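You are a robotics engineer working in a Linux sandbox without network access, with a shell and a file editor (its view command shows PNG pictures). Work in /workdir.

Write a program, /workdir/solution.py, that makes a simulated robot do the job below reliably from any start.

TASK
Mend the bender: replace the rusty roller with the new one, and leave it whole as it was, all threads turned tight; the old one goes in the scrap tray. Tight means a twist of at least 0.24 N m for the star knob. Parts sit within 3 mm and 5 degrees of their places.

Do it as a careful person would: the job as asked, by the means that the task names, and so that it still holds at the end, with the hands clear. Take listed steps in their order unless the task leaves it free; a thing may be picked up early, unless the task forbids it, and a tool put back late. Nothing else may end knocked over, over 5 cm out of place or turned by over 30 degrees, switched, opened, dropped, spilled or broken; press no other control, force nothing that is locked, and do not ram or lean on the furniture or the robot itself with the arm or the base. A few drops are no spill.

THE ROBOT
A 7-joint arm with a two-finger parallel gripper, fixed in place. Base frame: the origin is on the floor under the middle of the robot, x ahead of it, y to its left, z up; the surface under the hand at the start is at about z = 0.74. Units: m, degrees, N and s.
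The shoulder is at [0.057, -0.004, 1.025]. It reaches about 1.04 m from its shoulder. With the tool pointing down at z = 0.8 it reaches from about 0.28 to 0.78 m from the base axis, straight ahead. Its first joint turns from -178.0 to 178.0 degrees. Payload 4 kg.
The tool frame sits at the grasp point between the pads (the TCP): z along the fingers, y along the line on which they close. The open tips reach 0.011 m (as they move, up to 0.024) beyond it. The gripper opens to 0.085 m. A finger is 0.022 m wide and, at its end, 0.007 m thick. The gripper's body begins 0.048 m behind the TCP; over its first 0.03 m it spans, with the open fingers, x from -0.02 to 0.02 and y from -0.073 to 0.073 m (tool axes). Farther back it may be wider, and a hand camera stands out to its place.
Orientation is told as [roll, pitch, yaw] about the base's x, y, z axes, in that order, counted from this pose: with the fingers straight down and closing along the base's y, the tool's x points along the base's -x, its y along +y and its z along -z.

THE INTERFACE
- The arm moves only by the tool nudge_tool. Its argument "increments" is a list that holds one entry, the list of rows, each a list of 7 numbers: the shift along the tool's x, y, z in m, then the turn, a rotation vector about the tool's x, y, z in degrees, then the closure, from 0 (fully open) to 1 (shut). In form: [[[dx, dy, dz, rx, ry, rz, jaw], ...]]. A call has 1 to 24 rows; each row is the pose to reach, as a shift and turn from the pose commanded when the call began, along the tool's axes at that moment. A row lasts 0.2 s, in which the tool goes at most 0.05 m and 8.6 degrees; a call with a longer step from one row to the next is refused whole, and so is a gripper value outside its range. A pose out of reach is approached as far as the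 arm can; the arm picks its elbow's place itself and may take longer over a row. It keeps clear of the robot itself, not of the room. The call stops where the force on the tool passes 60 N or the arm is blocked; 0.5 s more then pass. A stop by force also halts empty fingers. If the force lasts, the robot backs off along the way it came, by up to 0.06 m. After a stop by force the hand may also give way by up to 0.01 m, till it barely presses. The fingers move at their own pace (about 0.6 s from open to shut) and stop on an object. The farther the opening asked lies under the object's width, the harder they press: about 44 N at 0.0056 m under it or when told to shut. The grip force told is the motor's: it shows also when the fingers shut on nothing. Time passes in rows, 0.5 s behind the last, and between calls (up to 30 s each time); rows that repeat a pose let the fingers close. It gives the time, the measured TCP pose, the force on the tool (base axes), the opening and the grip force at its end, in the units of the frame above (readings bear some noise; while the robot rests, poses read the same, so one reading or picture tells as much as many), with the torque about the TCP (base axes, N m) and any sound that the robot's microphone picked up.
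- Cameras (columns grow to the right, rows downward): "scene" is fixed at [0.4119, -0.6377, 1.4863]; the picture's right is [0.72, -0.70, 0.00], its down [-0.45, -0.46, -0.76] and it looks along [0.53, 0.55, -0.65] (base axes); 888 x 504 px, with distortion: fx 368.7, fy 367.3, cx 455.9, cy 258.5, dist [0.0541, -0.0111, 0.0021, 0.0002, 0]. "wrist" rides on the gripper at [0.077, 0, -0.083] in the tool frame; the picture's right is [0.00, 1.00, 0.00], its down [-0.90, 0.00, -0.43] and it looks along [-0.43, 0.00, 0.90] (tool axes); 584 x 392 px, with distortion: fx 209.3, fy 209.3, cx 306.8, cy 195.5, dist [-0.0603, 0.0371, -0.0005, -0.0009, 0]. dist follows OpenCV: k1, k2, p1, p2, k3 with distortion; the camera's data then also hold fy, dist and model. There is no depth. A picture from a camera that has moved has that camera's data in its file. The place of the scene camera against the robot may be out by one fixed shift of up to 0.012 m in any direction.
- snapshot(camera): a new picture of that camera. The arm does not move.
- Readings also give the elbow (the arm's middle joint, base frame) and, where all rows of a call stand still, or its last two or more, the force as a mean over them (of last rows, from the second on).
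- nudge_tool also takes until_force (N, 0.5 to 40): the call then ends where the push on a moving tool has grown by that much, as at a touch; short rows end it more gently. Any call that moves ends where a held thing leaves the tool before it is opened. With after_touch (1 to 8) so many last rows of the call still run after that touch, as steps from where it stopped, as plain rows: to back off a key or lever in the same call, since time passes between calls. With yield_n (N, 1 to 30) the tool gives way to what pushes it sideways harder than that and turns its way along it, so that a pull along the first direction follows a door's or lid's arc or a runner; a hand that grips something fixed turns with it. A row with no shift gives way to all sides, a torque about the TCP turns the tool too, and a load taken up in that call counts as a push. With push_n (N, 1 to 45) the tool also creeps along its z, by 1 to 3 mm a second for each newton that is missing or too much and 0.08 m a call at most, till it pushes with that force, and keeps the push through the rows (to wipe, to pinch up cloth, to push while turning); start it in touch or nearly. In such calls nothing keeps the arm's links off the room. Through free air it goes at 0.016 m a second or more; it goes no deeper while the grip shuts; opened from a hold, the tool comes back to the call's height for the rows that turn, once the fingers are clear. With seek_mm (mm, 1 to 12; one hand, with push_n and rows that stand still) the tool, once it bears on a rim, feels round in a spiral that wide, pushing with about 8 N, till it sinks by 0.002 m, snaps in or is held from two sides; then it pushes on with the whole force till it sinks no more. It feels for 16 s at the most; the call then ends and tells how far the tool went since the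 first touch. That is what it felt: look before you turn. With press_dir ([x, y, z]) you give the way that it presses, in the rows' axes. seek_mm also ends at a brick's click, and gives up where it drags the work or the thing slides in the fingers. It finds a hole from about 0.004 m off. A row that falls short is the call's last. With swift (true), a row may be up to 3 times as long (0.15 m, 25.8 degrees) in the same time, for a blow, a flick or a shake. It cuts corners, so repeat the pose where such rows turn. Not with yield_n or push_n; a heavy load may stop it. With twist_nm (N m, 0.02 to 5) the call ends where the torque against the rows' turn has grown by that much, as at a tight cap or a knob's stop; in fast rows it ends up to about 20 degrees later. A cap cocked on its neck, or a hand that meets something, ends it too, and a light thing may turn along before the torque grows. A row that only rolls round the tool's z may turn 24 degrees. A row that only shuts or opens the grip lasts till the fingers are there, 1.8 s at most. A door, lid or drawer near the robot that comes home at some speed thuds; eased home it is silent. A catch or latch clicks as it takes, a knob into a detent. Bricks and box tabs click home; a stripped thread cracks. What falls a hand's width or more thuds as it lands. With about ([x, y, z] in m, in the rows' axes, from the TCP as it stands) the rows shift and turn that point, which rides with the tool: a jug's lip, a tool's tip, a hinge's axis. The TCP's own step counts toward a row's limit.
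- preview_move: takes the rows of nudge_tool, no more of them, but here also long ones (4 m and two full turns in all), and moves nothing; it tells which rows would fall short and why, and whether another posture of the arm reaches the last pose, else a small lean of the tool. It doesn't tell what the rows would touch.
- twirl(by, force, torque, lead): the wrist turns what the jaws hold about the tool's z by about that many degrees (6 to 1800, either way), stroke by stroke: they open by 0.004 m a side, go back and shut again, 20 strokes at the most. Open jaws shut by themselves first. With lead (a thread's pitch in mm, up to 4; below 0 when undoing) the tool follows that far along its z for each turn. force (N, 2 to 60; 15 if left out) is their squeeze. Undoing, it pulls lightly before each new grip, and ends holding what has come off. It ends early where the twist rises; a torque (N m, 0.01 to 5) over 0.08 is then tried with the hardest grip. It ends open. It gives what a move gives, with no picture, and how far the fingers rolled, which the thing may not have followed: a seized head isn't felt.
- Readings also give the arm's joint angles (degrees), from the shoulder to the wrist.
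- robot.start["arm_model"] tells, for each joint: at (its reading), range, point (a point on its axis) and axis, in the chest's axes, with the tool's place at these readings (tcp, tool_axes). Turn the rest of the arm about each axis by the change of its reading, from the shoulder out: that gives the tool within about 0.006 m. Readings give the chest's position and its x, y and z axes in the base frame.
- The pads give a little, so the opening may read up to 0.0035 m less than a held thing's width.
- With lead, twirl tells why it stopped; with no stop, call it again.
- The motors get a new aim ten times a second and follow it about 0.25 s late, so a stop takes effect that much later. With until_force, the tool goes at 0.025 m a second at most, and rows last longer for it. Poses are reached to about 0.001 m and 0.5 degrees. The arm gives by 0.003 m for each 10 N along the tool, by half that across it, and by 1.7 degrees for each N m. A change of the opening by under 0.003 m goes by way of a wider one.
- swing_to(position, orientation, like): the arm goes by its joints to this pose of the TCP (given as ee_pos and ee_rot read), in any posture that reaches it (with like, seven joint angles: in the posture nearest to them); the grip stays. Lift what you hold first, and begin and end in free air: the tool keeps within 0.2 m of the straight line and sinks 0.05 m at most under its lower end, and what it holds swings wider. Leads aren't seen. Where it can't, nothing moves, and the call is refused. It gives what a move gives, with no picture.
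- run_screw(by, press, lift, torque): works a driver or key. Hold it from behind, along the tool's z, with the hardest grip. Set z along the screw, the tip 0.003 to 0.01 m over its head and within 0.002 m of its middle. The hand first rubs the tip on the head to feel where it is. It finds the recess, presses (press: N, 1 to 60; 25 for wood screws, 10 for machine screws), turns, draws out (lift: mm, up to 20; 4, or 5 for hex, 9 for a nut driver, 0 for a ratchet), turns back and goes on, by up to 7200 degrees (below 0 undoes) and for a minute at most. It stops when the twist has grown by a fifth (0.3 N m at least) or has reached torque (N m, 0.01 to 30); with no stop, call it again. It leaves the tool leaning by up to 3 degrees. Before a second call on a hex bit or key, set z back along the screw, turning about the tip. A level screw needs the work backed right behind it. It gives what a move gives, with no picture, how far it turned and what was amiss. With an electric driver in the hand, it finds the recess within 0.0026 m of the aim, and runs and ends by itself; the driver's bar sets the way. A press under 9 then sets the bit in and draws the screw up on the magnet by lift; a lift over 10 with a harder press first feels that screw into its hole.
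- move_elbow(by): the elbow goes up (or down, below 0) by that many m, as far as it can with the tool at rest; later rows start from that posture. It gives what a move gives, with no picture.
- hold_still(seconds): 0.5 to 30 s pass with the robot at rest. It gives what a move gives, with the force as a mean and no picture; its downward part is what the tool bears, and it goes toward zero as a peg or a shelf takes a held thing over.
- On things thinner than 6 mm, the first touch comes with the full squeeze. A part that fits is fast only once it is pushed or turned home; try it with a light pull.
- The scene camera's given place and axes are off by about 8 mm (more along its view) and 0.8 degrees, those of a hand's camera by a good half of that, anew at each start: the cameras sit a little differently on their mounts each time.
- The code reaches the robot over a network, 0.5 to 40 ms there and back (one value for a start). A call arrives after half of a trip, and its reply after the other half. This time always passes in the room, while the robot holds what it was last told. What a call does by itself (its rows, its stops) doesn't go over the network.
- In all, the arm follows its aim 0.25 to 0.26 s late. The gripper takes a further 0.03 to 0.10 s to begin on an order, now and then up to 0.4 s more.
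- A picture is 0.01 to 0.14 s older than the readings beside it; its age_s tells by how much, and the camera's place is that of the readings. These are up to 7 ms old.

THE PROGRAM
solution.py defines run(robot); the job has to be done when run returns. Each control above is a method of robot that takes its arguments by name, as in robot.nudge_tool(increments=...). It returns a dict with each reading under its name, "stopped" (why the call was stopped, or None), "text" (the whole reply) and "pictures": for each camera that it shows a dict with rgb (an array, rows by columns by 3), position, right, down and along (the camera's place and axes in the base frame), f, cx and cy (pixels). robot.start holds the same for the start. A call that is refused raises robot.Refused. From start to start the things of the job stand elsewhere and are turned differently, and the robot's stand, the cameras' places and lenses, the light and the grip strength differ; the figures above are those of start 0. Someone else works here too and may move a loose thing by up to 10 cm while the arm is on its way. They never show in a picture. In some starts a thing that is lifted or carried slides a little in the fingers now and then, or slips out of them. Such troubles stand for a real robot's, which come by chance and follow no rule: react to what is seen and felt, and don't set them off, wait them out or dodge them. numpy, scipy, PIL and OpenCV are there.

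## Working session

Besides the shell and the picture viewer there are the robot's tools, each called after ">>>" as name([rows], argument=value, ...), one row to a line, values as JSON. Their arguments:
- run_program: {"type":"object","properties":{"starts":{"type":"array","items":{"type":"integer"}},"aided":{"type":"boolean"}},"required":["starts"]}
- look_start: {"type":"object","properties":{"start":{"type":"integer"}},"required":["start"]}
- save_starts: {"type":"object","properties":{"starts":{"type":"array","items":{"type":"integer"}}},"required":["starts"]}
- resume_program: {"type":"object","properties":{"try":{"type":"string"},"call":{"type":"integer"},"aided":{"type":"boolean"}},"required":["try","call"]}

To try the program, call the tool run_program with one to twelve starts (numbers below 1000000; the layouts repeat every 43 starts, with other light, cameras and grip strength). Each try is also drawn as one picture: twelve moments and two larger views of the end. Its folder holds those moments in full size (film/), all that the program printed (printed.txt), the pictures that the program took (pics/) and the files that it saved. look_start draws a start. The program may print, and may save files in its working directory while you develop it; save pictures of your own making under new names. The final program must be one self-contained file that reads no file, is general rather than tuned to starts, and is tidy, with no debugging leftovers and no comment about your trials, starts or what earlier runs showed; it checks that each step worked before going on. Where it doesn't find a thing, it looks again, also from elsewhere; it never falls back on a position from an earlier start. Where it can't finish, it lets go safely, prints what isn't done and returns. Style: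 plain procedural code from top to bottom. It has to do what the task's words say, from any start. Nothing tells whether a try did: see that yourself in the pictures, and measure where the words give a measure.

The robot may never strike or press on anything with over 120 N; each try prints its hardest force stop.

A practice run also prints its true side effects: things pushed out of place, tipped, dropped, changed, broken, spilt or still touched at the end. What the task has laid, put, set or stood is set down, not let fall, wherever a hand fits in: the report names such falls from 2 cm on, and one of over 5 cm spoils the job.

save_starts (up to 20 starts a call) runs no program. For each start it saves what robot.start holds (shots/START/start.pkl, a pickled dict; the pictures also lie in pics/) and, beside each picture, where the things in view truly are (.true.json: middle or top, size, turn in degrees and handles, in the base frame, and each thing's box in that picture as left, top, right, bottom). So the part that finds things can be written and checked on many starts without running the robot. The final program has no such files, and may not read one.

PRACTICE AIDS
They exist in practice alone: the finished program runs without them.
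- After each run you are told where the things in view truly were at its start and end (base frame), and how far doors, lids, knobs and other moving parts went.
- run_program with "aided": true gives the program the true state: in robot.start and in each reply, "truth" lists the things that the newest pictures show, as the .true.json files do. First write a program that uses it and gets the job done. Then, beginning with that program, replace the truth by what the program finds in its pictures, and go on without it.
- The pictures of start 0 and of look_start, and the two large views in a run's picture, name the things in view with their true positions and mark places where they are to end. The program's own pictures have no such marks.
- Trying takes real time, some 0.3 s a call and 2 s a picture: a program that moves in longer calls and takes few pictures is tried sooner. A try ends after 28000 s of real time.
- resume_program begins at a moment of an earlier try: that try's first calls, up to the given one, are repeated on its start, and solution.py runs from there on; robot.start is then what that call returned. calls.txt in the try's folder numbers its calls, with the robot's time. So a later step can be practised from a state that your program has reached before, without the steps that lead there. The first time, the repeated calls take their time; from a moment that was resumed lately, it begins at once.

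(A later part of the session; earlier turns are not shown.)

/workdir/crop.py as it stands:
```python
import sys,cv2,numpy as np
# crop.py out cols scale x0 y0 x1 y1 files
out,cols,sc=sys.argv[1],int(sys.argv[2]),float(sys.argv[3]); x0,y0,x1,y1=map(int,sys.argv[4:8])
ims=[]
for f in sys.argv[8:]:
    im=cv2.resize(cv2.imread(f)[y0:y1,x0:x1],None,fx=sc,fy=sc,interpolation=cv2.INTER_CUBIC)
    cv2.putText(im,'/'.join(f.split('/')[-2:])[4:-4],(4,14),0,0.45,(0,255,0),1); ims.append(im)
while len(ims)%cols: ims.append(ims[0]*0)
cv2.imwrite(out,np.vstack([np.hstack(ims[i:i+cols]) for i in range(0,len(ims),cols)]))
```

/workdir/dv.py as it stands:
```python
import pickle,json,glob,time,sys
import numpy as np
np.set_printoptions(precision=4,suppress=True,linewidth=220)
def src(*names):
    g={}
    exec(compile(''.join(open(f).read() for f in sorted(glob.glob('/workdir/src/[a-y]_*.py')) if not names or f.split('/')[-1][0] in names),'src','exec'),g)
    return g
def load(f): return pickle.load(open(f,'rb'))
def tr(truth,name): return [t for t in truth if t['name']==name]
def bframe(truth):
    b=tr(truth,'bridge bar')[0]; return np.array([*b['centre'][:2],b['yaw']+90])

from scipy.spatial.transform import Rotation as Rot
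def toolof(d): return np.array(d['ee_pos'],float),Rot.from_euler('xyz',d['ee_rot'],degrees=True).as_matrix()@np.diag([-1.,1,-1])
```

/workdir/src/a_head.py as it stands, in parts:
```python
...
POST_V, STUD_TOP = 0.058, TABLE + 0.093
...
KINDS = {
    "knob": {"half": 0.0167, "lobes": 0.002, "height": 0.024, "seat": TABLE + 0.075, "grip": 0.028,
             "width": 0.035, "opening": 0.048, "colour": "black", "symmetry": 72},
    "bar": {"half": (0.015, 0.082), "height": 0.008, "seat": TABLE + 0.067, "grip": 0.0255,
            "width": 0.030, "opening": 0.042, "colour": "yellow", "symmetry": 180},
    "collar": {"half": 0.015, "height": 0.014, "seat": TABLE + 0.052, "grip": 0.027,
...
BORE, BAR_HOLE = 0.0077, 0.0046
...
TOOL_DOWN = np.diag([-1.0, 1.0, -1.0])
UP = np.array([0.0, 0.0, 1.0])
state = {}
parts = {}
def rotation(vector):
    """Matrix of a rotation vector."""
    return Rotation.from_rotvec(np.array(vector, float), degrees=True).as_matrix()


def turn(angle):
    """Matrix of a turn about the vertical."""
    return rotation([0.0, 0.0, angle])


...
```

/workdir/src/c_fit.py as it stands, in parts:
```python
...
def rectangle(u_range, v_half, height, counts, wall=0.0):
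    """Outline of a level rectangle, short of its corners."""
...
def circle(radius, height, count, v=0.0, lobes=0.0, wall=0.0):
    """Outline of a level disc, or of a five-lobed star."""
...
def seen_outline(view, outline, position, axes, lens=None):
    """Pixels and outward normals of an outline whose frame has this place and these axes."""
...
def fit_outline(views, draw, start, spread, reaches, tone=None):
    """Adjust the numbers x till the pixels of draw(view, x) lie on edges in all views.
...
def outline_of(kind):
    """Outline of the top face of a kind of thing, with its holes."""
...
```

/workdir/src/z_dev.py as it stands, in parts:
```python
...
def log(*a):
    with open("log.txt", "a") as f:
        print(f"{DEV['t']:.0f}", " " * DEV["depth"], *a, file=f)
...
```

>>> run_program(starts=[91,93,98,100,105,108,114,115,118,120,124,126], aided=true)

```text
start 91: the program ran to its end; ended at 851 s after 482 calls; force stops 0; side effects: none; picture: runs/018_start91/film.png
truly, at the start (base frame, m): roller middle [0.638, 0.183, 0.776], turned -90.0 degrees; brass collar middle [0.638, 0.183, 0.799], turned -90.0 degrees; roller middle [0.501, 0.351, 0.756], turned 23.0 degrees; brass collar middle [0.638, 0.067, 0.799], turned -90.0 degrees; bridge bar middle [0.638, 0.125, 0.811], turned -90.0 degrees; star knob middle [0.638, 0.183, 0.827], turned -90.0 degrees; star knob middle [0.638, 0.067, 0.827], turned -90.0 degrees; rusty roller middle [0.638, 0.067, 0.776], turned -90.0 degrees; scrap tray top [0.648, -0.205, 0.744], turned -90.0 degrees; bender crank middle [0.719, 0.154, 0.823], turned to 0.0 degrees (shut 0.0, open 360.0)
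truly, at the end (base frame, m): roller middle [0.638, 0.183, 0.776], turned -90.0 degrees; brass collar middle [0.638, 0.183, 0.799], turned -90.0 degrees; roller middle [0.638, 0.067, 0.776], turned 23.0 degrees; brass collar middle [0.638, 0.067, 0.799], turned -90.0 degrees; bridge bar middle [0.638, 0.124, 0.811], turned -90.0 degrees; star knob middle [0.638, 0.183, 0.827], turned 169.0 degrees; star knob middle [0.638, 0.067, 0.827], turned 46.0 degrees; rusty roller middle [0.647, -0.204, 0.76], turned -100.0 degrees; scrap tray top [0.648, -0.205, 0.744], turned -90.0 degrees; bender crank middle [0.719, 0.154, 0.823], turned to 0.0 degrees (shut 0.0, open 360.0); scrap tray middle [0.648, -0.205, 0.757], turned -90.0 degrees
truly, parts that move: bender crank turns from 0 (shut) to 360 (open) degrees: 0 at the start, 0 to 0 on the way, 0 at the end
The bender is mended.

start 93: the program ran to its end; ended at 953 s after 550 calls; force stops 0; side effects: none; picture: runs/018_start93/film.png
truly, at the start (base frame, m): roller middle [0.688, 0.133, 0.776], turned -90.0 degrees; brass collar middle [0.688, 0.133, 0.799], turned -90.0 degrees; roller middle [0.668, 0.453, 0.756], turned -125.0 degrees; brass collar middle [0.688, 0.017, 0.799], turned -90.0 degrees; bridge bar middle [0.688, 0.075, 0.811], turned -90.0 degrees; star knob middle [0.688, 0.133, 0.827], turned -90.0 degrees; star knob middle [0.688, 0.017, 0.827], turned -90.0 degrees; rusty roller middle [0.688, 0.017, 0.776], turned -90.0 degrees; scrap tray top [0.698, -0.255, 0.744], turned -90.0 degrees
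truly, at the end (base frame, m): roller middle [0.688, 0.133, 0.776], turned -90.0 degrees; brass collar middle [0.688, 0.133, 0.799], turned -90.0 degrees; roller middle [0.688, 0.017, 0.776], turned -75.0 degrees; brass collar middle [0.688, 0.017, 0.799], turned -91.0 degrees; bridge bar middle [0.689, 0.076, 0.811], turned -90.0 degrees; star knob middle [0.688, 0.133, 0.827], turned -117.0 degrees; star knob middle [0.688, 0.017, 0.827], turned -120.0 degrees; rusty roller middle [0.7, -0.255, 0.76], turned -100.0 degrees; scrap tray top [0.698, -0.255, 0.744], turned -90.0 degrees; bender crank middle [0.769, 0.104, 0.823], turned to 0.0 degrees (shut 0.0, open 360.0); scrap tray middle [0.698, -0.255, 0.757], turned -90.0 degrees
truly, parts that move: bender crank turns from 0 (shut) to 360 (open) degrees: 0 at the start, 0 to 0 on the way, 0 at the end
The bender is mended.

start 98: the program ran to its end; ended at 861 s after 505 calls; force stops 0; side effects: none; picture: runs/018_start98/film.png
truly, at the start (base frame, m): roller middle [0.638, -0.017, 0.776], turned -90.0 degrees; brass collar middle [0.638, -0.017, 0.799], turned -90.0 degrees; roller middle [0.461, -0.064, 0.756], turned 57.0 degrees; brass collar middle [0.638, -0.133, 0.799], turned -90.0 degrees; bridge bar middle [0.638, -0.075, 0.811], turned -90.0 degrees; star knob middle [0.638, -0.017, 0.827], turned -90.0 degrees; star knob middle [0.638, -0.133, 0.827], turned -90.0 degrees; rusty roller middle [0.638, -0.133, 0.776], turned -90.0 degrees; scrap tray top [0.648, -0.405, 0.744], turned -90.0 degrees
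truly, at the end (base frame, m): roller middle [0.638, -0.017, 0.776], turned -90.0 degrees; brass collar middle [0.638, -0.017, 0.799], turned -90.0 degrees; roller middle [0.638, -0.132, 0.776], turned 56.0 degrees; brass collar middle [0.638, -0.133, 0.799], turned -89.0 degrees; bridge bar middle [0.637, -0.076, 0.811], turned -90.0 degrees; star knob middle [0.638, -0.017, 0.827], turned -146.0 degrees; star knob middle [0.638, -0.133, 0.827], turned -164.0 degrees; rusty roller middle [0.645, -0.403, 0.76], turned -97.0 degrees; scrap tray top [0.648, -0.405, 0.744], turned -90.0 degrees; bender crank middle [0.719, -0.046, 0.823], turned to 0.0 degrees (shut 0.0, open 360.0); scrap tray middle [0.648, -0.405, 0.757], turned -90.0 degrees
truly, parts that move: bender crank turns from 0 (shut) to 360 (open) degrees: 0 at the start, 0 to 0 on the way, 0 at the end
The bender is mended.

start 100: the program ran to its end; ended at 825 s after 467 calls; force stops 0; side effects: none; picture: runs/018_start100/film.png
truly, at the start (base frame, m): roller middle [0.638, -0.017, 0.776], turned -90.0 degrees; brass collar middle [0.638, -0.017, 0.799], turned -90.0 degrees; roller middle [0.731, 0.122, 0.756], turned -33.0 degrees; brass collar middle [0.638, -0.133, 0.799], turned -90.0 degrees; bridge bar middle [0.638, -0.075, 0.811], turned -90.0 degrees; star knob middle [0.638, -0.017, 0.827], turned -90.0 degrees; star knob middle [0.638, -0.133, 0.827], turned -90.0 degrees; rusty roller middle [0.638, -0.133, 0.776], turned -90.0 degrees; scrap tray top [0.648, -0.405, 0.744], turned -90.0 degrees
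truly, at the end (base frame, m): roller middle [0.638, -0.017, 0.776], turned -90.0 degrees; brass collar middle [0.638, -0.017, 0.799], turned -90.0 degrees; roller middle [0.638, -0.133, 0.776], turned -33.0 degrees; brass collar middle [0.638, -0.133, 0.799], turned -90.0 degrees; bridge bar middle [0.638, -0.076, 0.811], turned -90.0 degrees; star knob middle [0.638, -0.017, 0.827], turned -156.0 degrees; star knob middle [0.638, -0.133, 0.827], turned -149.0 degrees; rusty roller middle [0.648, -0.401, 0.76], turned -96.0 degrees; scrap tray top [0.648, -0.405, 0.744], turned -90.0 degrees; bender crank middle [0.719, -0.046, 0.823], turned to 0.0 degrees (shut 0.0, open 360.0); scrap tray middle [0.648, -0.405, 0.757], turned -90.0 degrees
truly, parts that move: bender crank turns from 0 (shut) to 360 (open) degrees: 0 at the start, 0 to 0 on the way, 0 at the end
The bender is mended.

start 105: the program ran to its end; ended at 954 s after 546 calls; force stops 0; side effects: none; picture: runs/018_start105/film.png
truly, at the start (base frame, m): roller middle [0.688, 0.133, 0.776], turned -90.0 degrees; brass collar middle [0.688, 0.133, 0.799], turned -90.0 degrees; roller middle [0.762, 0.273, 0.756], turned 110.0 degrees; brass collar middle [0.688, 0.017, 0.799], turned -90.0 degrees; bridge bar middle [0.688, 0.075, 0.811], turned -90.0 degrees; star knob middle [0.688, 0.133, 0.827], turned -90.0 degrees; star knob middle [0.688, 0.017, 0.827], turned -90.0 degrees; rusty roller middle [0.688, 0.017, 0.776], turned -90.0 degrees; scrap tray top [0.698, -0.255, 0.744], turned -90.0 degrees
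truly, at the end (base frame, m): roller middle [0.688, 0.133, 0.776], turned -90.0 degrees; brass collar middle [0.688, 0.133, 0.799], turned -90.0 degrees; roller middle [0.688, 0.017, 0.776], turned 159.0 degrees; brass collar middle [0.688, 0.017, 0.799], turned -64.0 degrees; bridge bar middle [0.688, 0.076, 0.811], turned -90.0 degrees; star knob middle [0.688, 0.133, 0.827], turned 100.0 degrees; star knob middle [0.688, 0.017, 0.827], turned -114.0 degrees; rusty roller middle [0.7, -0.251, 0.76], turned -99.0 degrees; scrap tray top [0.698, -0.255, 0.744], turned -90.0 degrees; bender crank middle [0.769, 0.104, 0.823], turned to 0.0 degrees (shut 0.0, open 360.0); scrap tray middle [0.698, -0.255, 0.757], turned -90.0 degrees
truly, parts that move: bender crank turns from 0 (shut) to 360 (open) degrees: 0 at the start, 0 to 0 on the way, 0 at the end
The bender is mended.

start 108: the program ran to its end; ended at 842 s after 495 calls; force stops 0; side effects: none; picture: runs/018_start108/film.png
truly, at the start (base frame, m): roller middle [0.638, 0.083, 0.776], turned -90.0 degrees; brass collar middle [0.638, 0.083, 0.799], turned -90.0 degrees; roller middle [0.469, -0.091, 0.756], turned -102.0 degrees; brass collar middle [0.638, -0.033, 0.799], turned -90.0 degrees; bridge bar middle [0.638, 0.025, 0.811], turned -90.0 degrees; star knob middle [0.638, 0.083, 0.827], turned -90.0 degrees; star knob middle [0.638, -0.033, 0.827], turned -90.0 degrees; rusty roller middle [0.638, -0.033, 0.776], turned -90.0 degrees; scrap tray top [0.648, -0.305, 0.744], turned -90.0 degrees; bender crank middle [0.719, 0.054, 0.823], turned to 0.0 degrees (shut 0.0, open 360.0)
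truly, at the end (base frame, m): roller middle [0.638, 0.083, 0.776], turned -90.0 degrees; brass collar middle [0.638, 0.083, 0.799], turned -90.0 degrees; roller middle [0.638, -0.033, 0.776], turned -103.0 degrees; brass collar middle [0.638, -0.033, 0.799], turned -90.0 degrees; bridge bar middle [0.638, 0.024, 0.811], turned -90.0 degrees; star knob middle [0.638, 0.083, 0.827], turned -151.0 degrees; star knob middle [0.638, -0.033, 0.827], turned -151.0 degrees; rusty roller middle [0.65, -0.305, 0.76], turned -99.0 degrees; scrap tray top [0.648, -0.305, 0.744], turned -90.0 degrees; bender crank middle [0.719, 0.054, 0.823], turned to 0.0 degrees (shut 0.0, open 360.0); scrap tray middle [0.648, -0.305, 0.757], turned -90.0 degrees
truly, parts that move: bender crank turns from 0 (shut) to 360 (open) degrees: 0 at the start, 0 to 0 on the way, 0 at the end
The bender is mended.

start 114: the program ran to its end; ended at 878 s after 489 calls; force stops 0; side effects: none; picture: runs/018_start114/film.png
truly, at the start (base frame, m): roller middle [0.688, -0.017, 0.776], turned -90.0 degrees; brass collar middle [0.688, -0.017, 0.799], turned -90.0 degrees; roller middle [0.716, 0.119, 0.756], turned 66.0 degrees; brass collar middle [0.688, -0.133, 0.799], turned -90.0 degrees; bridge bar middle [0.688, -0.075, 0.811], turned -90.0 degrees; star knob middle [0.688, -0.017, 0.827], turned -90.0 degrees; star knob middle [0.688, -0.133, 0.827], turned -90.0 degrees; rusty roller middle [0.688, -0.133, 0.776], turned -90.0 degrees; scrap tray top [0.698, -0.405, 0.744], turned -90.0 degrees
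truly, at the end (base frame, m): roller middle [0.688, -0.017, 0.776], turned -90.0 degrees; brass collar middle [0.688, -0.017, 0.799], turned -90.0 degrees; roller middle [0.688, -0.133, 0.776], turned 67.0 degrees; brass collar middle [0.688, -0.133, 0.799], turned -90.0 degrees; bridge bar middle [0.688, -0.076, 0.811], turned -90.0 degrees; star knob middle [0.688, -0.017, 0.827], turned -115.0 degrees; star knob middle [0.688, -0.133, 0.827], turned -124.0 degrees; rusty roller middle [0.695, -0.401, 0.76], turned -92.0 degrees; scrap tray top [0.698, -0.405, 0.744], turned -90.0 degrees; bender crank middle [0.769, -0.046, 0.823], turned to 0.0 degrees (shut 0.0, open 360.0); scrap tray middle [0.698, -0.405, 0.757], turned -90.0 degrees
truly, parts that move: bender crank turns from 0 (shut) to 360 (open) degrees: 0 at the start, 0 to 0 on the way, 0 at the end
The bender is mended.

start 115: the program ran to its end; ended at 869 s after 505 calls; force stops 0; side effects: none; picture: runs/018_start115/film.png
truly, at the start (base frame, m): roller middle [0.638, 0.183, 0.776], turned -90.0 degrees; brass collar middle [0.638, 0.183, 0.799], turned -90.0 degrees; roller middle [0.409, 0.225, 0.756], turned 142.0 degrees; brass collar middle [0.638, 0.067, 0.799], turned -90.0 degrees; bridge bar middle [0.638, 0.125, 0.811], turned -90.0 degrees; star knob middle [0.638, 0.183, 0.827], turned -90.0 degrees; star knob middle [0.638, 0.067, 0.827], turned -90.0 degrees; rusty roller middle [0.638, 0.067, 0.776], turned -90.0 degrees; scrap tray top [0.648, -0.205, 0.744], turned -90.0 degrees; scrap tray middle [0.648, -0.205, 0.757], turned -90.0 degrees; bender crank middle [0.719, 0.154, 0.823], turned to 0.0 degrees (shut 0.0, open 360.0);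 bender leaflet middle [0.91, -0.144, 0.873], turned -109.0 degrees
truly, at the end (base frame, m): roller middle [0.638, 0.183, 0.776], turned -90.0 degrees; brass collar middle [0.638, 0.183, 0.799], turned -90.0 degrees; roller middle [0.638, 0.067, 0.776], turned 142.0 degrees; brass collar middle [0.638, 0.067, 0.799], turned -91.0 degrees; bridge bar middle [0.639, 0.124, 0.811], turned -90.0 degrees; star knob middle [0.638, 0.183, 0.827], turned -117.0 degrees; star knob middle [0.638, 0.067, 0.827], turned -115.0 degrees; rusty roller middle [0.647, -0.204, 0.76], turned -95.0 degrees; scrap tray top [0.648, -0.205, 0.744], turned -90.0 degrees; bender crank middle [0.719, 0.154, 0.823], turned to 0.0 degrees (shut 0.0, open 360.0); scrap tray middle [0.648, -0.205, 0.757], turned -90.0 degrees
truly, parts that move: bender crank turns from 0 (shut) to 360 (open) degrees: 0 at the start, 0 to 0 on the way, 0 at the end
The bender is mended.

start 118: the program ran to its end; ended at 824 s after 479 calls; force stops 0; side effects: none; picture: runs/018_start118/film.png
truly, at the start (base frame, m): roller middle [0.638, 0.083, 0.776], turned -90.0 degrees; brass collar middle [0.638, 0.083, 0.799], turned -90.0 degrees; roller middle [0.469, 0.231, 0.756], turned 134.0 degrees; brass collar middle [0.638, -0.033, 0.799], turned -90.0 degrees; bridge bar middle [0.638, 0.025, 0.811], turned -90.0 degrees; star knob middle [0.638, 0.083, 0.827], turned -90.0 degrees; star knob middle [0.638, -0.033, 0.827], turned -90.0 degrees; rusty roller middle [0.638, -0.033, 0.776], turned -90.0 degrees; scrap tray top [0.648, -0.305, 0.744], turned -90.0 degrees; bender crank middle [0.719, 0.054, 0.823], turned to 0.0 degrees (shut 0.0, open 360.0)
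truly, at the end (base frame, m): roller middle [0.638, 0.083, 0.776], turned -90.0 degrees; brass collar middle [0.638, 0.083, 0.799], turned -90.0 degrees; roller middle [0.638, -0.033, 0.776], turned 134.0 degrees; brass collar middle [0.638, -0.033, 0.799], turned -90.0 degrees; bridge bar middle [0.638, 0.026, 0.811], turned -90.0 degrees; star knob middle [0.638, 0.083, 0.827], turned -155.0 degrees; star knob middle [0.638, -0.033, 0.827], turned -155.0 degrees; rusty roller middle [0.648, -0.306, 0.76], turned -100.0 degrees; scrap tray top [0.648, -0.305, 0.744], turned -90.0 degrees; bender crank middle [0.719, 0.054, 0.823], turned to 0.0 degrees (shut 0.0, open 360.0); scrap tray middle [0.648, -0.305, 0.757], turned -90.0 degrees
truly, parts that move: bender crank turns from 0 (shut) to 360 (open) degrees: 0 at the start, 0 to 0 on the way, 0 at the end
The bender is mended.

start 120: the program ran to its end; ended at 845 s after 475 calls; force stops 0; side effects: none; picture: runs/018_start120/film.png
truly, at the start (base frame, m): roller middle [0.638, 0.283, 0.776], turned -90.0 degrees; brass collar middle [0.638, 0.283, 0.799], turned -90.0 degrees; roller middle [0.526, 0.414, 0.756], turned 83.0 degrees; brass collar middle [0.638, 0.167, 0.799], turned -90.0 degrees; bridge bar middle [0.638, 0.225, 0.811], turned -90.0 degrees; star knob middle [0.638, 0.283, 0.827], turned -90.0 degrees; star knob middle [0.638, 0.167, 0.827], turned -90.0 degrees; rusty roller middle [0.638, 0.167, 0.776], turned -90.0 degrees; scrap tray top [0.648, -0.105, 0.744], turned -90.0 degrees
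truly, at the end (base frame, m): roller middle [0.638, 0.283, 0.776], turned -90.0 degrees; brass collar middle [0.638, 0.283, 0.799], turned -90.0 degrees; roller middle [0.638, 0.167, 0.776], turned 83.0 degrees; brass collar middle [0.638, 0.167, 0.799], turned -91.0 degrees; bridge bar middle [0.638, 0.225, 0.811], turned -90.0 degrees; star knob middle [0.638, 0.283, 0.827], turned -155.0 degrees; star knob middle [0.638, 0.167, 0.827], turned -113.0 degrees; rusty roller middle [0.649, -0.102, 0.76], turned -100.0 degrees; scrap tray top [0.648, -0.105, 0.744], turned -90.0 degrees; bender crank middle [0.719, 0.254, 0.823], turned to 0.0 degrees (shut 0.0, open 360.0); scrap tray middle [0.648, -0.105, 0.757], turned -90.0 degrees
truly, parts that move: bender crank turns from 0 (shut) to 360 (open) degrees: 0 at the start, 0 to 0 on the way, 0 at the end
The bender is mended.

start 124: the program ran to its end; ended at 888 s after 500 calls; force stops 0; side effects: none; picture: runs/018_start124/film.png
truly, at the start (base frame, m): roller middle [0.688, 0.033, 0.776], turned -90.0 degrees; brass collar middle [0.688, 0.033, 0.799], turned -90.0 degrees; roller middle [0.711, 0.334, 0.756], turned 145.0 degrees; brass collar middle [0.688, -0.083, 0.799], turned -90.0 degrees; bridge bar middle [0.688, -0.025, 0.811], turned -90.0 degrees; star knob middle [0.688, 0.033, 0.827], turned -90.0 degrees; star knob middle [0.688, -0.083, 0.827], turned -90.0 degrees; rusty roller middle [0.688, -0.083, 0.776], turned -90.0 degrees; scrap tray top [0.698, -0.355, 0.744], turned -90.0 degrees; bender crank middle [0.769, 0.004, 0.823], turned to 0.0 degrees (shut 0.0, open 360.0)
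truly, at the end (base frame, m): roller middle [0.688, 0.033, 0.776], turned -90.0 degrees; brass collar middle [0.688, 0.033, 0.799], turned -90.0 degrees; roller middle [0.688, -0.083, 0.776], turned -165.0 degrees; brass collar middle [0.688, -0.083, 0.799], turned -90.0 degrees; bridge bar middle [0.689, -0.025, 0.811], turned -90.0 degrees; star knob middle [0.688, 0.033, 0.827], turned -122.0 degrees; star knob middle [0.688, -0.083, 0.827], turned 99.0 degrees; rusty roller middle [0.695, -0.353, 0.76], turned -93.0 degrees; scrap tray top [0.698, -0.355, 0.744], turned -90.0 degrees; bender crank middle [0.769, 0.004, 0.823], turned to 0.0 degrees (shut 0.0, open 360.0); scrap tray middle [0.698, -0.355, 0.757], turned -90.0 degrees
truly, parts that move: bender crank turns from 0 (shut) to 360 (open) degrees: 0 at the start, 0 to 0 on the way, 0 at the end
The bender is mended.

start 126: the program ran to its end; ended at 920 s after 518 calls; force stops 0; side effects: none; picture: runs/018_start126/film.png
truly, at the start (base frame, m): roller middle [0.439, -0.463, 0.776], turned -135.0 degrees; brass collar middle [0.439, -0.463, 0.799], turned -135.0 degrees; roller middle [0.625, -0.463, 0.756], turned 75.0 degrees; brass collar middle [0.357, -0.545, 0.799], turned -135.0 degrees; bridge bar middle [0.398, -0.504, 0.811], turned -135.0 degrees; star knob middle [0.439, -0.463, 0.827], turned -135.0 degrees; star knob middle [0.357, -0.545, 0.827], turned -135.0 degrees; rusty roller middle [0.357, -0.545, 0.776], turned -135.0 degrees; scrap tray top [0.172, -0.745, 0.744], turned -135.0 degrees; bender crank middle [0.476, -0.54, 0.823], turned to 0.0 degrees (shut 0.0, open 360.0)
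truly, at the end (base frame, m): roller middle [0.439, -0.463, 0.776], turned -135.0 degrees; brass collar middle [0.439, -0.463, 0.799], turned -135.0 degrees; roller middle [0.357, -0.545, 0.776], turned 6.0 degrees; brass collar middle [0.358, -0.545, 0.799], turned -134.0 degrees; bridge bar middle [0.398, -0.505, 0.811], turned -135.0 degrees; star knob middle [0.439, -0.463, 0.827], turned 164.0 degrees; star knob middle [0.357, -0.545, 0.827], turned 160.0 degrees; rusty roller middle [0.172, -0.741, 0.76], turned -138.0 degrees; scrap tray top [0.172, -0.745, 0.744], turned -135.0 degrees; bender crank middle [0.476, -0.54, 0.823], turned to 0.0 degrees (shut 0.0, open 360.0); scrap tray middle [0.172, -0.745, 0.757], turned -135.0 degrees
truly, parts that move: bender crank turns from 0 (shut) to 360 (open) degrees: 0 at the start, 0 to 0 on the way, 0 at the end
The bender is mended.
```

```bash
cd /workdir; cat > summ.py <<'E'
import sys,re,glob
for r in sorted(glob.glob(f'runs/{sys.argv[1]}_start*'),key=lambda s:int(s.split('start')[1])):
    L=open(r+'/log.txt').read().split('\n'); out=[]
    for l in L:
        m=re.search(r'INHAND (.*) off \[(.*)\] tilt (\S+) w (\S+)',l)
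        if m:
            o=[float(x) for x in m[2].split()]
            if max(map(abs,o))>2.4 or m[3] not in('0','1'): out.append(f"{l.split()[0]} {m[1].split()[0]}{m[1].split()[1][:3]} {o} t{m[3]}")
        elif re.search(r'= False|= None$',l) and not re.search(r'< (let_go|relax|bring|fasten|unscrew|take_stock|mount|screw_off|straddle)',l): out.append(re.sub(r'\s+',' ',l))
        elif 'seek_mm' in l: out.append(l.split()[0]+' seek')
        elif 'move_elbow' in l: out.append(l.split()[0]+' elbow')
        elif 'search_views' in l: out.append(l.split()[0]+' search')
        elif 'Error' in l: out.append(l)
    print(r[5:],'|',' ; '.join(out)[:int(sys.argv[2]) if len(sys.argv)>2 else 900])
E
python3 summ.py 018; python3 summ.py 017
```

```text
018_start91 | 
018_start93 | 467 < slide_on new roller = False ; 609 seek ; 633 < pick_loose first knob = False ; 638 < examine first knob = None ; 640 search ; 807 secondkno [-0.8, 0.1, -0.6] t2
018_start98 | 506 seek
018_start100 | 
018_start105 | 392 < lift collar = False ; 410 < lift collar = False ; 506 < slide_on new roller = False ; 599 seek
018_start108 | 336 barbri [0.6, -0.3, 2.3] t4 ; 395 rustyrol [-0.6, -0.4, 2.6] t1 ; 444 seek ; 508 < lift bar = False ; 537 seek ; 567 firstkno [-0.5, 0.2, -0.5] t2
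018_start114 | 415 rustyrol [0.5, 0.1, 0.4] t6 ; 456 < lift new roller = False
018_start115 | 394 < lift rusty roller = False ; 732 seek
018_start118 | 546 firstkno [-0.2, 0.3, 0.3] t2 ; 684 secondkno [-0.1, 0.2, -0.0] t2
018_start120 | 
018_start124 | 458 < slide_on new roller = False
018_start126 | 407 rustyrol [0.0, 0.7, -0.5] t8 ; 450 < slide_on new roller = False ; 514 < is_home new roller = False ; 549 seek ; 600 < pick_loose first knob = False ; 605 < examine first knob = None ; 608 search ; 614 < examine first knob = None
017_start44 | 407 search
017_start46 | 498 < is_home collar = False ; 720 seek
017_start55 | 407 search ; 413 search ; 420 search
017_start61 | 457 < slide_on new roller = False ; 780 seek
```

```bash
cd /workdir && show(){ awk -v a=$2 -v b=$3 '$1>=a && $1<=b' runs/$1/log.txt | grep -v '> \|let_go\|plan_grip' | sed 's/  */ /g' | cut -c1-${4:-200}; echo; }; show 018_start105 386 428 | grep -v 'PIC'; show 018_start108 504 512; show 018_start114 452 461; show 018_start115 388 398
```

```text
387 .193 15 {'until_force': 4.0} [0.6873, 0.0161, 0.8174] [-0.2, -0.4, -89.9] F [0.2, 0.2, -0.4] Tz -0.01 w 0.0459 j [-49, 64] 
389 .194 1 [0.6875, 0.0166, 0.8172] [-0.1, -0.4, -89.9] F [1.13, 0.26, 0.09] Tz 0.0 w 0.0299 j [-49, 64] 
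389 < close_on collar = True
389 < pick_mounted collar = True
391 .195 11 {'until_force': 15.0} [0.688, 0.0153, 0.8446] [-0.1, -0.4, -90.0] F [3.4, -0.4, -2.5] Tz 0.03 w 0.0075 j [-49, 65] stopped in row 9: TOUCH, as far along as the tool got 
392 .196 2 [0.688, 0.0153, 0.8446] [0.1, -0.4, -90.0] F [4.3, -0.92, -2.1] Tz -0.13 w 0.0075 j [-49, 65] 
392 < lift collar = False
394 .197 1 [0.688, 0.0153, 0.8447] [0.1, -0.5, -90.0] F [0.36, -0.01, -0.13] Tz 0.0 w 0.0466 j [-49, 65] 
395 .198 4 [0.6868, 0.0169, 0.8892] [-0.2, 0.1, -90.0] F [0.0, -0.4, -0.6] Tz 0.0 w 0.0466 j [-50, 67] 
397 .199 5 [0.686, -0.0611, 0.8895] [-0.2, 0.0, -90.0] F [-0.27, -0.53, -0.04] Tz 0.0 w 0.0466 j [-49, 75] 
398 .200 1 [0.6861, -0.0608, 0.8896] [-0.1, 0.0, -90.0] F [-0.1, 0.27, 0.13] Tz -0.01 w 0.0466 j [-49, 75] 
398 < spot_things collar = [[0.8908,[0.688, 0.0168, 0.792, 0.0, 0.0, 0.0]]]
398 < fit_thing collar = [[0.6883, 0.0168, 0.792, -0.0021, 0.0, 0.0],0.7059]
398 < examine collar = [[0.6883, 0.0168, 0.792, -0.0021, 0.0, 0.0],view]
398 < still_mounted collar = True
399 .202 5 [0.6849, 0.0172, 0.8917] [-0.1, 0.1, -90.0] F [-0.12, 0.16, 0.11] Tz 0.0 w 0.0466 j [-50, 67] 
401 .203 4 [0.6891, 0.0165, 0.8892] [-0.2, 0.0, -90.0] F [0.22, 0.09, 0.18] Tz 0.01 w 0.0466 j [-50, 68] 
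404 .204 15 {'until_force': 4.0} [0.6905, 0.0166, 0.8179] [-0.1, 0.1, -90.0] F [0.2, 0.3, 0.0] Tz -0.02 w 0.0466 j [-48, 65] 
405 .205 1 [0.6886, 0.0167, 0.8177] [0.0, -0.1, -89.9] F [-2.14, 0.0, 0.02] Tz 0.0 w 0.03 j [-48, 65] 
405 < close_on collar = True
405 < pick_mounted collar = True
408 .206 11 {'until_force': 15.0} [0.6914, 0.0169, 0.8699] [0.3, -0.1, -89.9] F [0.4, 0.6, 0.4] Tz -0.02 w 0.0 j [-49, 67] stopped in row 11: the held thing left the tool; the commanded pose is now th
409 .207 2 [0.6914, 0.0168, 0.8698] [0.3, -0.1, -89.9] F [-0.34, 0.43, -0.06] Tz 0.0 w 0.0 j [-49, 67] stopped in row 1: the held thing left the tool; the commanded pose is now the measured one 
410 .208 2 [0.6914, 0.0168, 0.8699] [0.3, -0.1, -89.9] F [0.01, 0.18, 0.15] Tz 0.0 w 0.0 j [-49, 67] 
410 < lift collar = False
411 .209 1 [0.6914, 0.0168, 0.8699] [0.3, -0.1, -89.9] F [-0.04, -0.24, 0.02] Tz 0.02 w 0.0457 j [-49, 67] 
412 .210 2 [0.692, 0.0175, 0.8911] [0.3, -0.1, -89.9] F [0.1, 0.2, 0.2] Tz 0.01 w 0.0457 j [-49, 68] 
414 .211 5 [0.6873, -0.0595, 0.8899] [0.0, -0.1, -89.9] F [-0.39, -0.36, 0.19] Tz -0.01 w 0.0457 j [-49, 75] 
414 .212 1 [0.6873, -0.0595, 0.89] [0.0, -0.1, -89.9] F [-0.02, -0.2, 0.04] Tz -0.03 w 0.0457 j [-49, 75] 
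414 < spot_things collar = [[0.9026,[0.688, 0.0168, 0.792, 0.0, 0.0, 0.0]]]
414 < fit_thing collar = [[0.6879, 0.0172, 0.792, -0.2527, 0.0, 0.0],0.7647]
414 < examine collar = [[0.6879, 0.0172, 0.792, -0.2527, 0.0, 0.0],view]
414 < still_mounted collar = True
416 .214 5 [0.6874, 0.0203, 0.89] [0.0, -0.1, -89.9] F [-0.21, 0.33, -0.06] Tz -0.03 w 0.0457 j [-49, 67] 
417 .215 4 [0.6885, 0.0156, 0.8899] [0.0, -0.1, -89.9] F [0.15, 0.22, 0.1] Tz 0.02 w 0.0457 j [-49, 68] 
421 .216 15 {'until_force': 4.0} [0.6878, 0.0136, 0.8189] [-0.1, -0.1, -89.9] F [0.1, -0.8, -0.7] Tz 0.01 w 0.0457 j [-46, 66] 
422 .217 1 [0.6878, 0.0136, 0.8192] [0.0, -0.1, -89.9] F [-0.11, 0.14, 0.07] Tz 0.02 w 0.0301 j [-46, 66] 
422 < close_on collar = True
422 < pick_mounted collar = True
425 .218 11 {'until_force': 15.0} [0.6881, 0.0146, 0.8733] [0.0, -0.1, -89.9] F [0.2, 0.5, -0.7] Tz -0.02 w 0.0301 j [-49, 67] 
426 .219 4 [0.6891, 0.0138, 0.8904] [0.0, -0.1, -89.9] F [-0.11, -0.07, -0.32] Tz 0.01 w 0.0301 j [-49, 68] 
428 .220 4 [0.6883, 0.0159, 0.8902] [0.0, -0.1, -89.9] F [0.16, 0.17, -0.82] Tz 0.02 w 0.0301 j [-49, 68] 
428 < lift collar = True
428 < free_spot collar = [0.478, 0.0146]

504 .288 8 {'until_force': 4.0} [0.4369, 0.0317, 0.7647] [-0.1, -0.1, -89.9] F [-1.4, -0.3, -1.5] Tz -0.03 w 0.0424 j [-60, 23] 
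505 .289 1 [0.4372, 0.0318, 0.7654] [0.0, 0.0, -89.8] F [0.34, -0.06, 0.96] Tz 0.03 w 0.0298 j [-60, 24] 
505 < close_on bar = True
505 < pick_loose bar = True
507 .290 8 [0.437, 0.0332, 0.8887] [-0.1, 0.0, -89.8] F [-0.58, -0.09, 1.25] Tz 0.01 w 0.0 j [-75, 37] stopped in row 8: the held thing left the tool; the commanded pose is now the measured one 
508 .291 2 [0.437, 0.0331, 0.8886] [-0.1, 0.0, -89.8] F [0.09, -0.06, 0.05] Tz 0.0 w 0.0 j [-75, 37] 
508 < lift bar = False
509 .292 1 [0.437, 0.0331, 0.8886] [-0.1, 0.0, -89.8] F [-0.35, 0.18, 0.03] Tz 0.03 w 0.0414 j [-75, 37] 
510 .293 1 [0.437, 0.033, 0.8896] [-0.1, 0.0, -89.8] F [0.9, -1.1, 0.5] Tz 0.0 w 0.0414 j [-75, 37] 
511 .294 5 [0.4364, -0.0127, 0.8899] [-0.1, 0.0, -89.8] F [-0.15, -0.2, 0.14] Tz 0.0 w 0.0414 j [-76, 43] 
512 .295 1 [0.4364, -0.0127, 0.8899] [-0.1, 0.0, -89.8] F [-0.28, 0.13, -0.01] Tz -0.01 w 0.0414 j [-76, 43] 
512 PIC p032_examine 
512 < spot_things bar = [[0.9192,[0.4348, 0.0636, 0.74, 168.0, 0.0, 0.0]]]
512 < fit_thing bar = [[0.434, 0.0602, 0.74, 167.262, -0.0, -0.0],0.8977]
512 < examine bar = [[0.434, 0.0602, 0.74, 167.262, -0.0, -0.0],view]
512 < locate bar = view

452 .225 7 {'until_force': 4.0} [0.7159, 0.1186, 0.7691] [-0.4, -0.1, -90.2] F [1.6, -0.3, -0.8] Tz -0.02 w 0.0679 j [-50, 59] 
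453 .226 1 [0.7163, 0.1191, 0.7699] [-0.3, -0.1, -89.9] F [0.6, -0.18, 0.3] Tz 0.03 w 0.0516 j [-50, 59] 
453 < close_on new roller = True
453 < pick_loose new roller = True
455 .227 8 [0.7165, 0.1185, 0.8916] [-0.1, 0.1, -89.8] F [-0.17, -0.61, 1.37] Tz 0.03 w 0.0 j [-53, 63] stopped in row 8: the held thing left the tool; the commanded pose is now the measured one 
456 .228 2 [0.7166, 0.1184, 0.8917] [-0.1, 0.1, -89.8] F [-0.33, -0.09, -0.16] Tz -0.01 w 0.0 j [-53, 63] 
456 < lift new roller = False
457 .229 1 [0.7166, 0.1184, 0.8917] [-0.1, 0.1, -89.8] F [-0.23, 0.17, -0.05] Tz -0.03 w 0.0676 j [-53, 63] 
458 .230 3 [0.7157, 0.1178, 0.9909] [4.8, 1.0, -89.8] F [-0.9, 1.0, 0.2] Tz 0.0 w 0.0676 j [-53, 65] 
460 .231 5 [0.722, 0.0408, 0.9894] [4.0, 0.5, -89.9] F [-0.3, -0.56, 0.01] Tz 0.01 w 0.0676 j [-54, 71] 
461 .232 1 [0.722, 0.0408, 0.9894] [4.0, 0.5, -89.9] F [-0.16, -0.3, -0.02] Tz -0.03 w 0.0676 j [-54, 71] 
461 PIC p022_examine 
461 < spot_things roller = [[0.9327,[0.7145, 0.1188, 0.74, 0.0, 0.0, 0.0]]]
461 < fit_thing roller = [[0.7152, 0.1201, 0.74, 11.8844, 0.0, 0.0],0.75]
461 < examine new roller = [[0.7152, 0.1201, 0.74, 11.8844, 0.0, 0.0],view]
461 < locate new roller = view

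388 .198 20 {'until_force': 4.0} [0.6385, 0.0669, 0.7937] [-0.1, -0.3, -80.1] F [0.8, 0.8, -0.7] Tz -0.05 w 0.0679 j [-66, 56] 
389 .199 1 {'until_force': 4.0} [0.6381, 0.0673, 0.7892] [-0.1, -0.3, -80.1] F [0.4, 0.1, 0.4] Tz 0.0 w 0.0679 j [-65, 55] 
390 .200 1 [0.6379, 0.0673, 0.7893] [-0.2, -0.1, -80.1] F [-0.25, 0.25, -0.02] Tz 0.01 w 0.0514 j [-65, 56] 
390 < close_on rusty roller = True
390 < pick_mounted rusty roller = True
393 .201 18 {'until_force': 15.0} [0.6379, 0.0678, 0.8243] [-0.2, 0.0, -79.8] F [0.1, 0.8, 0.5] Tz -0.04 w 0.0136 j [-67, 57] stopped in row 12: TOUCH, as far along as the tool got 
394 .202 2 [0.6379, 0.0678, 0.8243] [-0.2, 0.0, -79.8] F [-0.26, 0.38, 0.3] Tz 0.21 w 0.0136 j [-67, 57] 
394 < lift rusty roller = False
395 .203 1 [0.6383, 0.0673, 0.8245] [-0.1, 0.0, -79.8] F [-0.81, 0.36, -0.05] Tz 0.01 w 0.0681 j [-67, 57] 
397 .204 5 [0.6384, 0.0663, 0.8908] [0.0, 0.0, -79.8] F [0.2, -0.5, 0.0] Tz 0.01 w 0.0681 j [-70, 60] 
398 .205 5 [0.6391, -0.0099, 0.8907] [-0.2, -0.1, -89.9] F [-0.08, -0.39, -0.1] Tz 0.01 w 0.0681 j [-69, 57] 
```

```bash
cd /workdir && cat >> dv.py <<'E'
import cv2
def viewof(f,g):
    d=load(f); pic=dict(d['pic']); pic['rgb']=cv2.imread(f[:-4]+'.png')[...,::-1].copy()
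    g['state'].update(d['state']); g['parts'].clear(); g['parts'].update(d['parts'])
    return d,g['prepare'](pic,toolof(d) if d['camera']=='wrist' else None)
TN={'knob':'star knob','bar':'bridge bar','collar':'brass collar','roller':'roller','rusty':'rusty roller','tray':'scrap tray'}
E
cat > t_held.py <<'E'
from dv import *
g=src(); globals().update(g)
def fit_held(view,kind,place,tilt,yaw):
    position,axes=view['tool']; outline=outline_of(kind)
    def draw(view,x): return seen_outline(view,outline,position+axes@x[:3],axes@rotation([0,x[3],0])@TOOL_DOWN@turn(x[4]))
    x,s=fit_outline([view],draw,[*place,tilt,yaw],[0.003,0.001,0.003,4,5 if kind=='knob' else 1],(6,3,2))
    return x,s[0]
res={}
for f in sorted(glob.glob(f'runs/01[78]_*/p*_slide_on.pkl')+glob.glob(f'runs/01[78]_*/p*_park.pkl')):
    d,v=viewof(f,g); h=state['held']; kind=parts[h['name']]['kind']; p,ax=v['tool']
    tilt=-np.degrees(np.arctan2(h['up'][0],-h['up'][2]))
    t0=time.time()
    x,s=max([fit_held(v,kind,h['place'],tilt,yaw) for yaw in ({'knob':range(0,72,18),'bar':[90]}.get(kind,[0]))],key=lambda e:e[1])
    c=p+ax@(x[:3]+rotation([0,x[3],0])@TOOL_DOWN@UP*KINDS[kind]['height']/2)
    t=min(tr(d['truth'],TN[kind]),key=lambda t:np.linalg.norm(t['centre']-c))
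    e=1000*ax.T@(c-t['centre']); c0=p+ax@(h['place']+h['up']*KINDS[kind]['height']/2); e0=1000*ax.T@(c0-t['centre'])
    up=ax@rotation([0,x[3],0])@TOOL_DOWN@UP; tl=np.degrees(np.arccos(up[2]))
    res.setdefault(kind,[]).append([*e,x[3]-tilt,s,*e0])
    if np.abs(e).max()>2 or abs(tl-t['tilt'])>3.5 or s<0.5 or t['tilt']>2: print(f[5:-4],kind,e.round(1),'tilt',round(tl,1),t['tilt'],round(s,2))
for k,r in res.items(): r=np.array(r); print(k,len(r),'mean',r.mean(0).round(2),'sd',r.std(0).round(2),'minshare',r[:,4].min().round(2))
E
python3 t_held.py
```

```text
017_start44/p015_park knob [ 2.2 -0.3 -1.4] tilt 1.3 1 0.72
017_start44/p017_park collar [-3.1  0.8  2.3] tilt 0.6 0 0.99
017_start46/p017_park collar [-3.3  0.4  2.9] tilt 0.7 1 1.0
017_start46/p027_slide_on collar [-3.5 -0.3  4.2] tilt 0.1 0 1.0
017_start55/p017_park collar [-3.4  0.4  3.1] tilt 0.3 0 0.85
017_start61/p017_park collar [-4.1 -0.5  4.3] tilt 0.3 0 1.0
017_start61/p022_park roller [ 1.2 -0.1 -1.7] tilt 3.6 0 0.57
017_start61/p030_slide_on collar [-4.2  0.1  4.4] tilt 0.3 0 1.0
018_start100/p017_park collar [-3.  -0.   2.3] tilt 0.0 0 0.94
018_start100/p027_slide_on collar [-3.5 -0.3  3.1] tilt 0.2 0 0.99
018_start105/p019_park collar [-4.   0.6  3.2] tilt 0.2 0 0.99
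018_start105/p032_slide_on collar [-3.3  0.9  3.3] tilt 0.0 0 0.97
018_start108/p016_park bar [-0.9  0.5  1.1] tilt 4.0 4 0.77
018_start108/p017_park collar [-2.4  0.1  3. ] tilt 0.4 0 0.9
018_start108/p027_slide_on collar [-3.1  0.4  3. ] tilt 0.3 0 0.94
018_start114/p015_park knob [ 2.3  0.2 -1.8] tilt 1.9 0 0.7
018_start114/p017_park collar [-2.4 -0.2  3.1] tilt 0.4 0 0.99
018_start114/p029_slide_on collar [-2.7  0.7  2.3] tilt 0.4 0 0.74
018_start115/p017_park collar [-2.5  1.   2.7] tilt 0.5 0 1.0
018_start115/p028_slide_on collar [-3.4  0.7  3.7] tilt 0.1 0 1.0
018_start118/p017_park collar [-2.8  0.   2.4] tilt 0.3 0 0.93
018_start118/p027_slide_on collar [-3.1  0.2  3.6] tilt 0.4 0 0.97
018_start120/p015_park knob [-1.4 -0.2  1.5] tilt 4.3 0 0.67
018_start120/p017_park collar [-4.4  0.1  4.6] tilt 0.2 0 1.0
018_start120/p022_slide_on roller [-2.4 -0.3  0.8] tilt 0.1 0 0.72
018_start120/p027_slide_on collar [-4.8 -0.3  4.3] tilt 0.1 0 1.0
018_start124/p017_park collar [-3.  -0.2  2.9] tilt 0.6 0 0.94
018_start124/p030_slide_on collar [-3.9 -0.2  3.5] tilt 0.6 0 0.99
018_start126/p012_park knob [ 2.   0.8 -2.5] tilt 0.8 0 0.7
018_start126/p017_park collar [-2.4  0.4  3.4] tilt 0.2 0 1.0
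018_start126/p030_slide_on collar [-3.   0.2  2.9] tilt 0.5 0 1.0
018_start126/p045_slide_on knob [ 2.4  0.9 -2.1] tilt 1.9 1 0.78
018_start126/p050_slide_on knob [ 2.1  0.9 -1.3] tilt 0.5 0 0.82
018_start91/p017_park collar [-3.5  0.1  3.1] tilt 0.7 0 0.94
018_start91/p027_slide_on collar [-3.5  0.1  2.7] tilt 0.6 0 0.99
018_start93/p015_park knob [ 0.6 -0.1  1. ] tilt 3.8 0 0.78
018_start93/p017_park collar [-1.8  0.6  3.5] tilt 0.4 0 0.99
018_start93/p030_slide_on collar [-2.7 -0.   3.3] tilt 0.3 0 1.0
018_start98/p015_park knob [ 2.1  0.4 -1.2] tilt 1.4 0 0.68
018_start98/p017_park collar [-3.4  0.7  3.4] tilt 0.3 0 0.97
018_start98/p027_slide_on collar [-3.5  0.7  3.4] tilt 0.1 0 1.0
knob 60 mean [ 1.01  0.28 -0.75 -0.42  0.72  0.33  0.07 -0.3 ] sd [0.82 0.43 0.76 1.32 0.06 0.6  0.31 0.78] minshare 0.57
bar 30 mean [-0.1   0.36 -0.3  -0.48  0.74 -0.11  0.1  -0.1 ] sd [0.59 0.36 0.51 0.7  0.03 0.34 0.3  0.52] minshare 0.69
collar 30 mean [-3.25  0.24  3.26  0.01  0.97 -0.22  0.04  0.06] sd [0.65 0.39 0.61 0.36 0.06 0.45 0.31 0.27] minshare 0.74
roller 19 mean [-0.46  0.33 -0.31 -0.02  0.76  0.39  0.11  0.11] sd [0.76 0.36 0.58 0.89 0.11 0.73 0.24 0.27] minshare 0.56
```

```bash
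cd /workdir && cat > t_rad.py <<'E'
from dv import *
g=src(); globals().update(g)
res={}
for f in sorted(glob.glob(f'runs/01[78]_*/p*_slide_on.pkl')+glob.glob(f'runs/01[78]_*/p*_park.pkl')+glob.glob(f'runs/01[78]_*/p*_find_tray.pkl')):
    d,v=viewof(f,g); h=state['held']; kind=parts[h['name']]['kind']; p,ax=v['tool']; K=KINDS[kind]
    t=min(tr(d['truth'],TN[kind]),key=lambda t:np.linalg.norm(t['centre']-p))
    if t['tilt']>1: continue
    base=np.array(t['centre'])-UP*K['height']/2
    def draw(view,x):
        if kind=='knob': o=np.vstack([circle(x[3],K['height']-0.0003,60,lobes=x[5],wall=0.009),circle(x[4],K['height'],20)])
        elif kind=='bar': o=np.vstack([rectangle((-x[3],x[3]),x[5],K['height'],(24,8)),circle(x[4],K['height'],12,-POST_V),circle(x[4],K['height'],12,POST_V)])
        else: o=np.vstack([circle(x[3],K['height'],48),circle(x[4],K['height'],20)])
        return seen_outline(view,o,[x[0],x[1],base[2]],turn(x[2]))
    r0={'knob':[0.0167,0.004,0.002],'bar':[0.015,0.0046,0.082]}.get(kind,[K['half'],BORE,0])
    x,s=fit_outline([v],draw,[*base[:2],t['yaw']+90*(kind=='bar'),*r0],[.002,.002,3,.002,.002,.002],(4,3,2))
    res.setdefault(kind,[]).append([*(1000*(ax.T@np.r_[x[:2]-base[:2],0])[:2]),*(1000*x[3:]),s[0]])
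for k,r in res.items(): r=np.array(r); print(k,len(r),'med',np.median(r,0).round(2),'sd',r.std(0).round(2))
E
python3 t_rad.py; python3 crop.py v/g.png 5 2.6 250 175 360 275 runs/018_start{91,98,105,120,126}/p017_park.png runs/018_start{91,98,114,120,126}/p015_park.png
```

```text
knob 56 med [ 0.12  0.28 18.17  4.31  1.35  0.52] sd [0.53 0.44 1.04 0.14 0.55 0.1 ]
bar 29 med [ 0.02  0.36 14.99  4.89 82.81  0.76] sd [0.54 0.36 0.06 0.24 0.69 0.05]
collar 30 med [-0.74  0.27 14.55  7.12  0.    1.  ] sd [0.52 0.36 0.09 0.09 0.   0.  ]
rusty 12 med [ 0.18  0.23 25.88  7.21  0.    0.74] sd [0.8  0.23 0.21 0.14 0.   0.05]
roller 19 med [-0.68  0.4  25.62  8.3   0.    0.99] sd [0.65 0.35 0.18 0.3  0.   0.13][ WARN:0@0.058] global loadsave.cpp:275 findDecoder imread_('runs/018_start105/p017_park.png'): can't open/read file: check file path/integrity
Traceback (most recent call last):
  File "/workdir/crop.py", line 6, in <module>
    im=cv2.resize(cv2.imread(f)[y0:y1,x0:x1],None,fx=sc,fy=sc,interpolation=cv2.INTER_CUBIC)
                  ~~~~~~~~~~~~~^^^^^^^^^^^^^
TypeError: 'NoneType' object is not subscriptable
```

View /workdir/v/g.png

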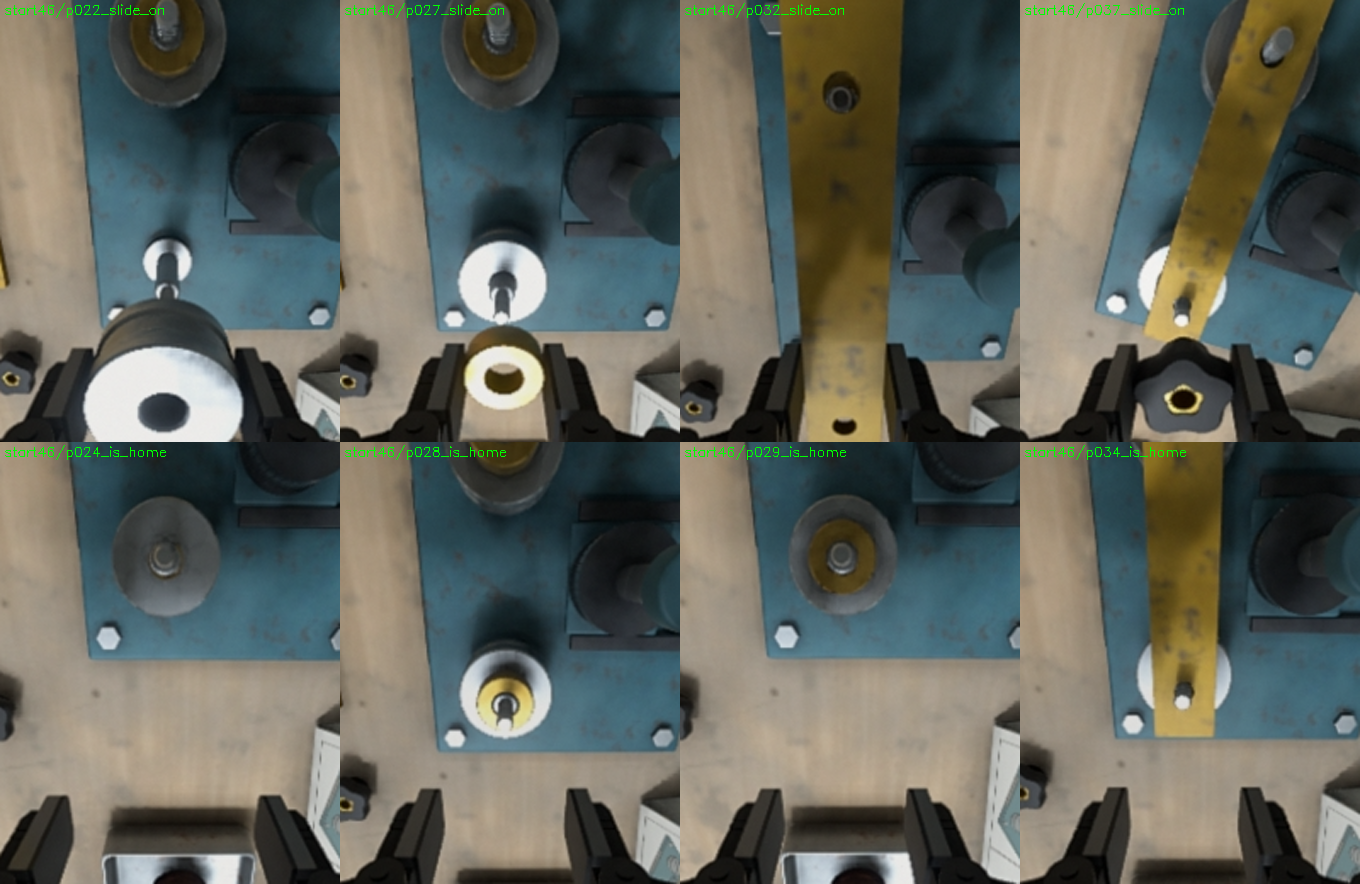

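```bash
cd /workdir && python3 crop.py v/g.png 5 2.2 250 175 360 275 runs/018_start{91,98,114,120,126}/p015_park.png runs/018_start{91,98,114,120}/p037_slide_on.png runs/018_start126/p045_slide_on.png 2>&1 | tail -1; ls runs/018_start{91,98,114,120}/*slide_on.png | tr '\n' ' '
```

```text
TypeError: 'NoneType' object is not subscriptable
runs/018_start114/p024_slide_on.png runs/018_start114/p029_slide_on.png runs/018_start114/p034_slide_on.png runs/018_start114/p039_slide_on.png runs/018_start114/p044_slide_on.png runs/018_start120/p022_slide_on.png runs/018_start120/p027_slide_on.png runs/018_start120/p032_slide_on.png runs/018_start120/p037_slide_on.png runs/018_start120/p042_slide_on.png runs/018_start91/p022_slide_on.png runs/018_start91/p027_slide_on.png runs/018_start91/p032_slide_on.png runs/018_start91/p037_slide_on.png runs/018_start91/p042_slide_on.png runs/018_start98/p022_slide_on.png runs/018_start98/p027_slide_on.png runs/018_start98/p032_slide_on.png runs/018_start98/p037_slide_on.png runs/018_start98/p042_slide_on.png 
```

```bash
cd /workdir && python3 crop.py v/g.png 5 2.2 250 175 360 275 runs/018_start{91,98,114,120,126}/p015_park.png runs/018_start{91,98,120}/p037_slide_on.png runs/018_start114/p039_slide_on.png runs/018_start126/p045_slide_on.png
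```

```text
(no output)
```

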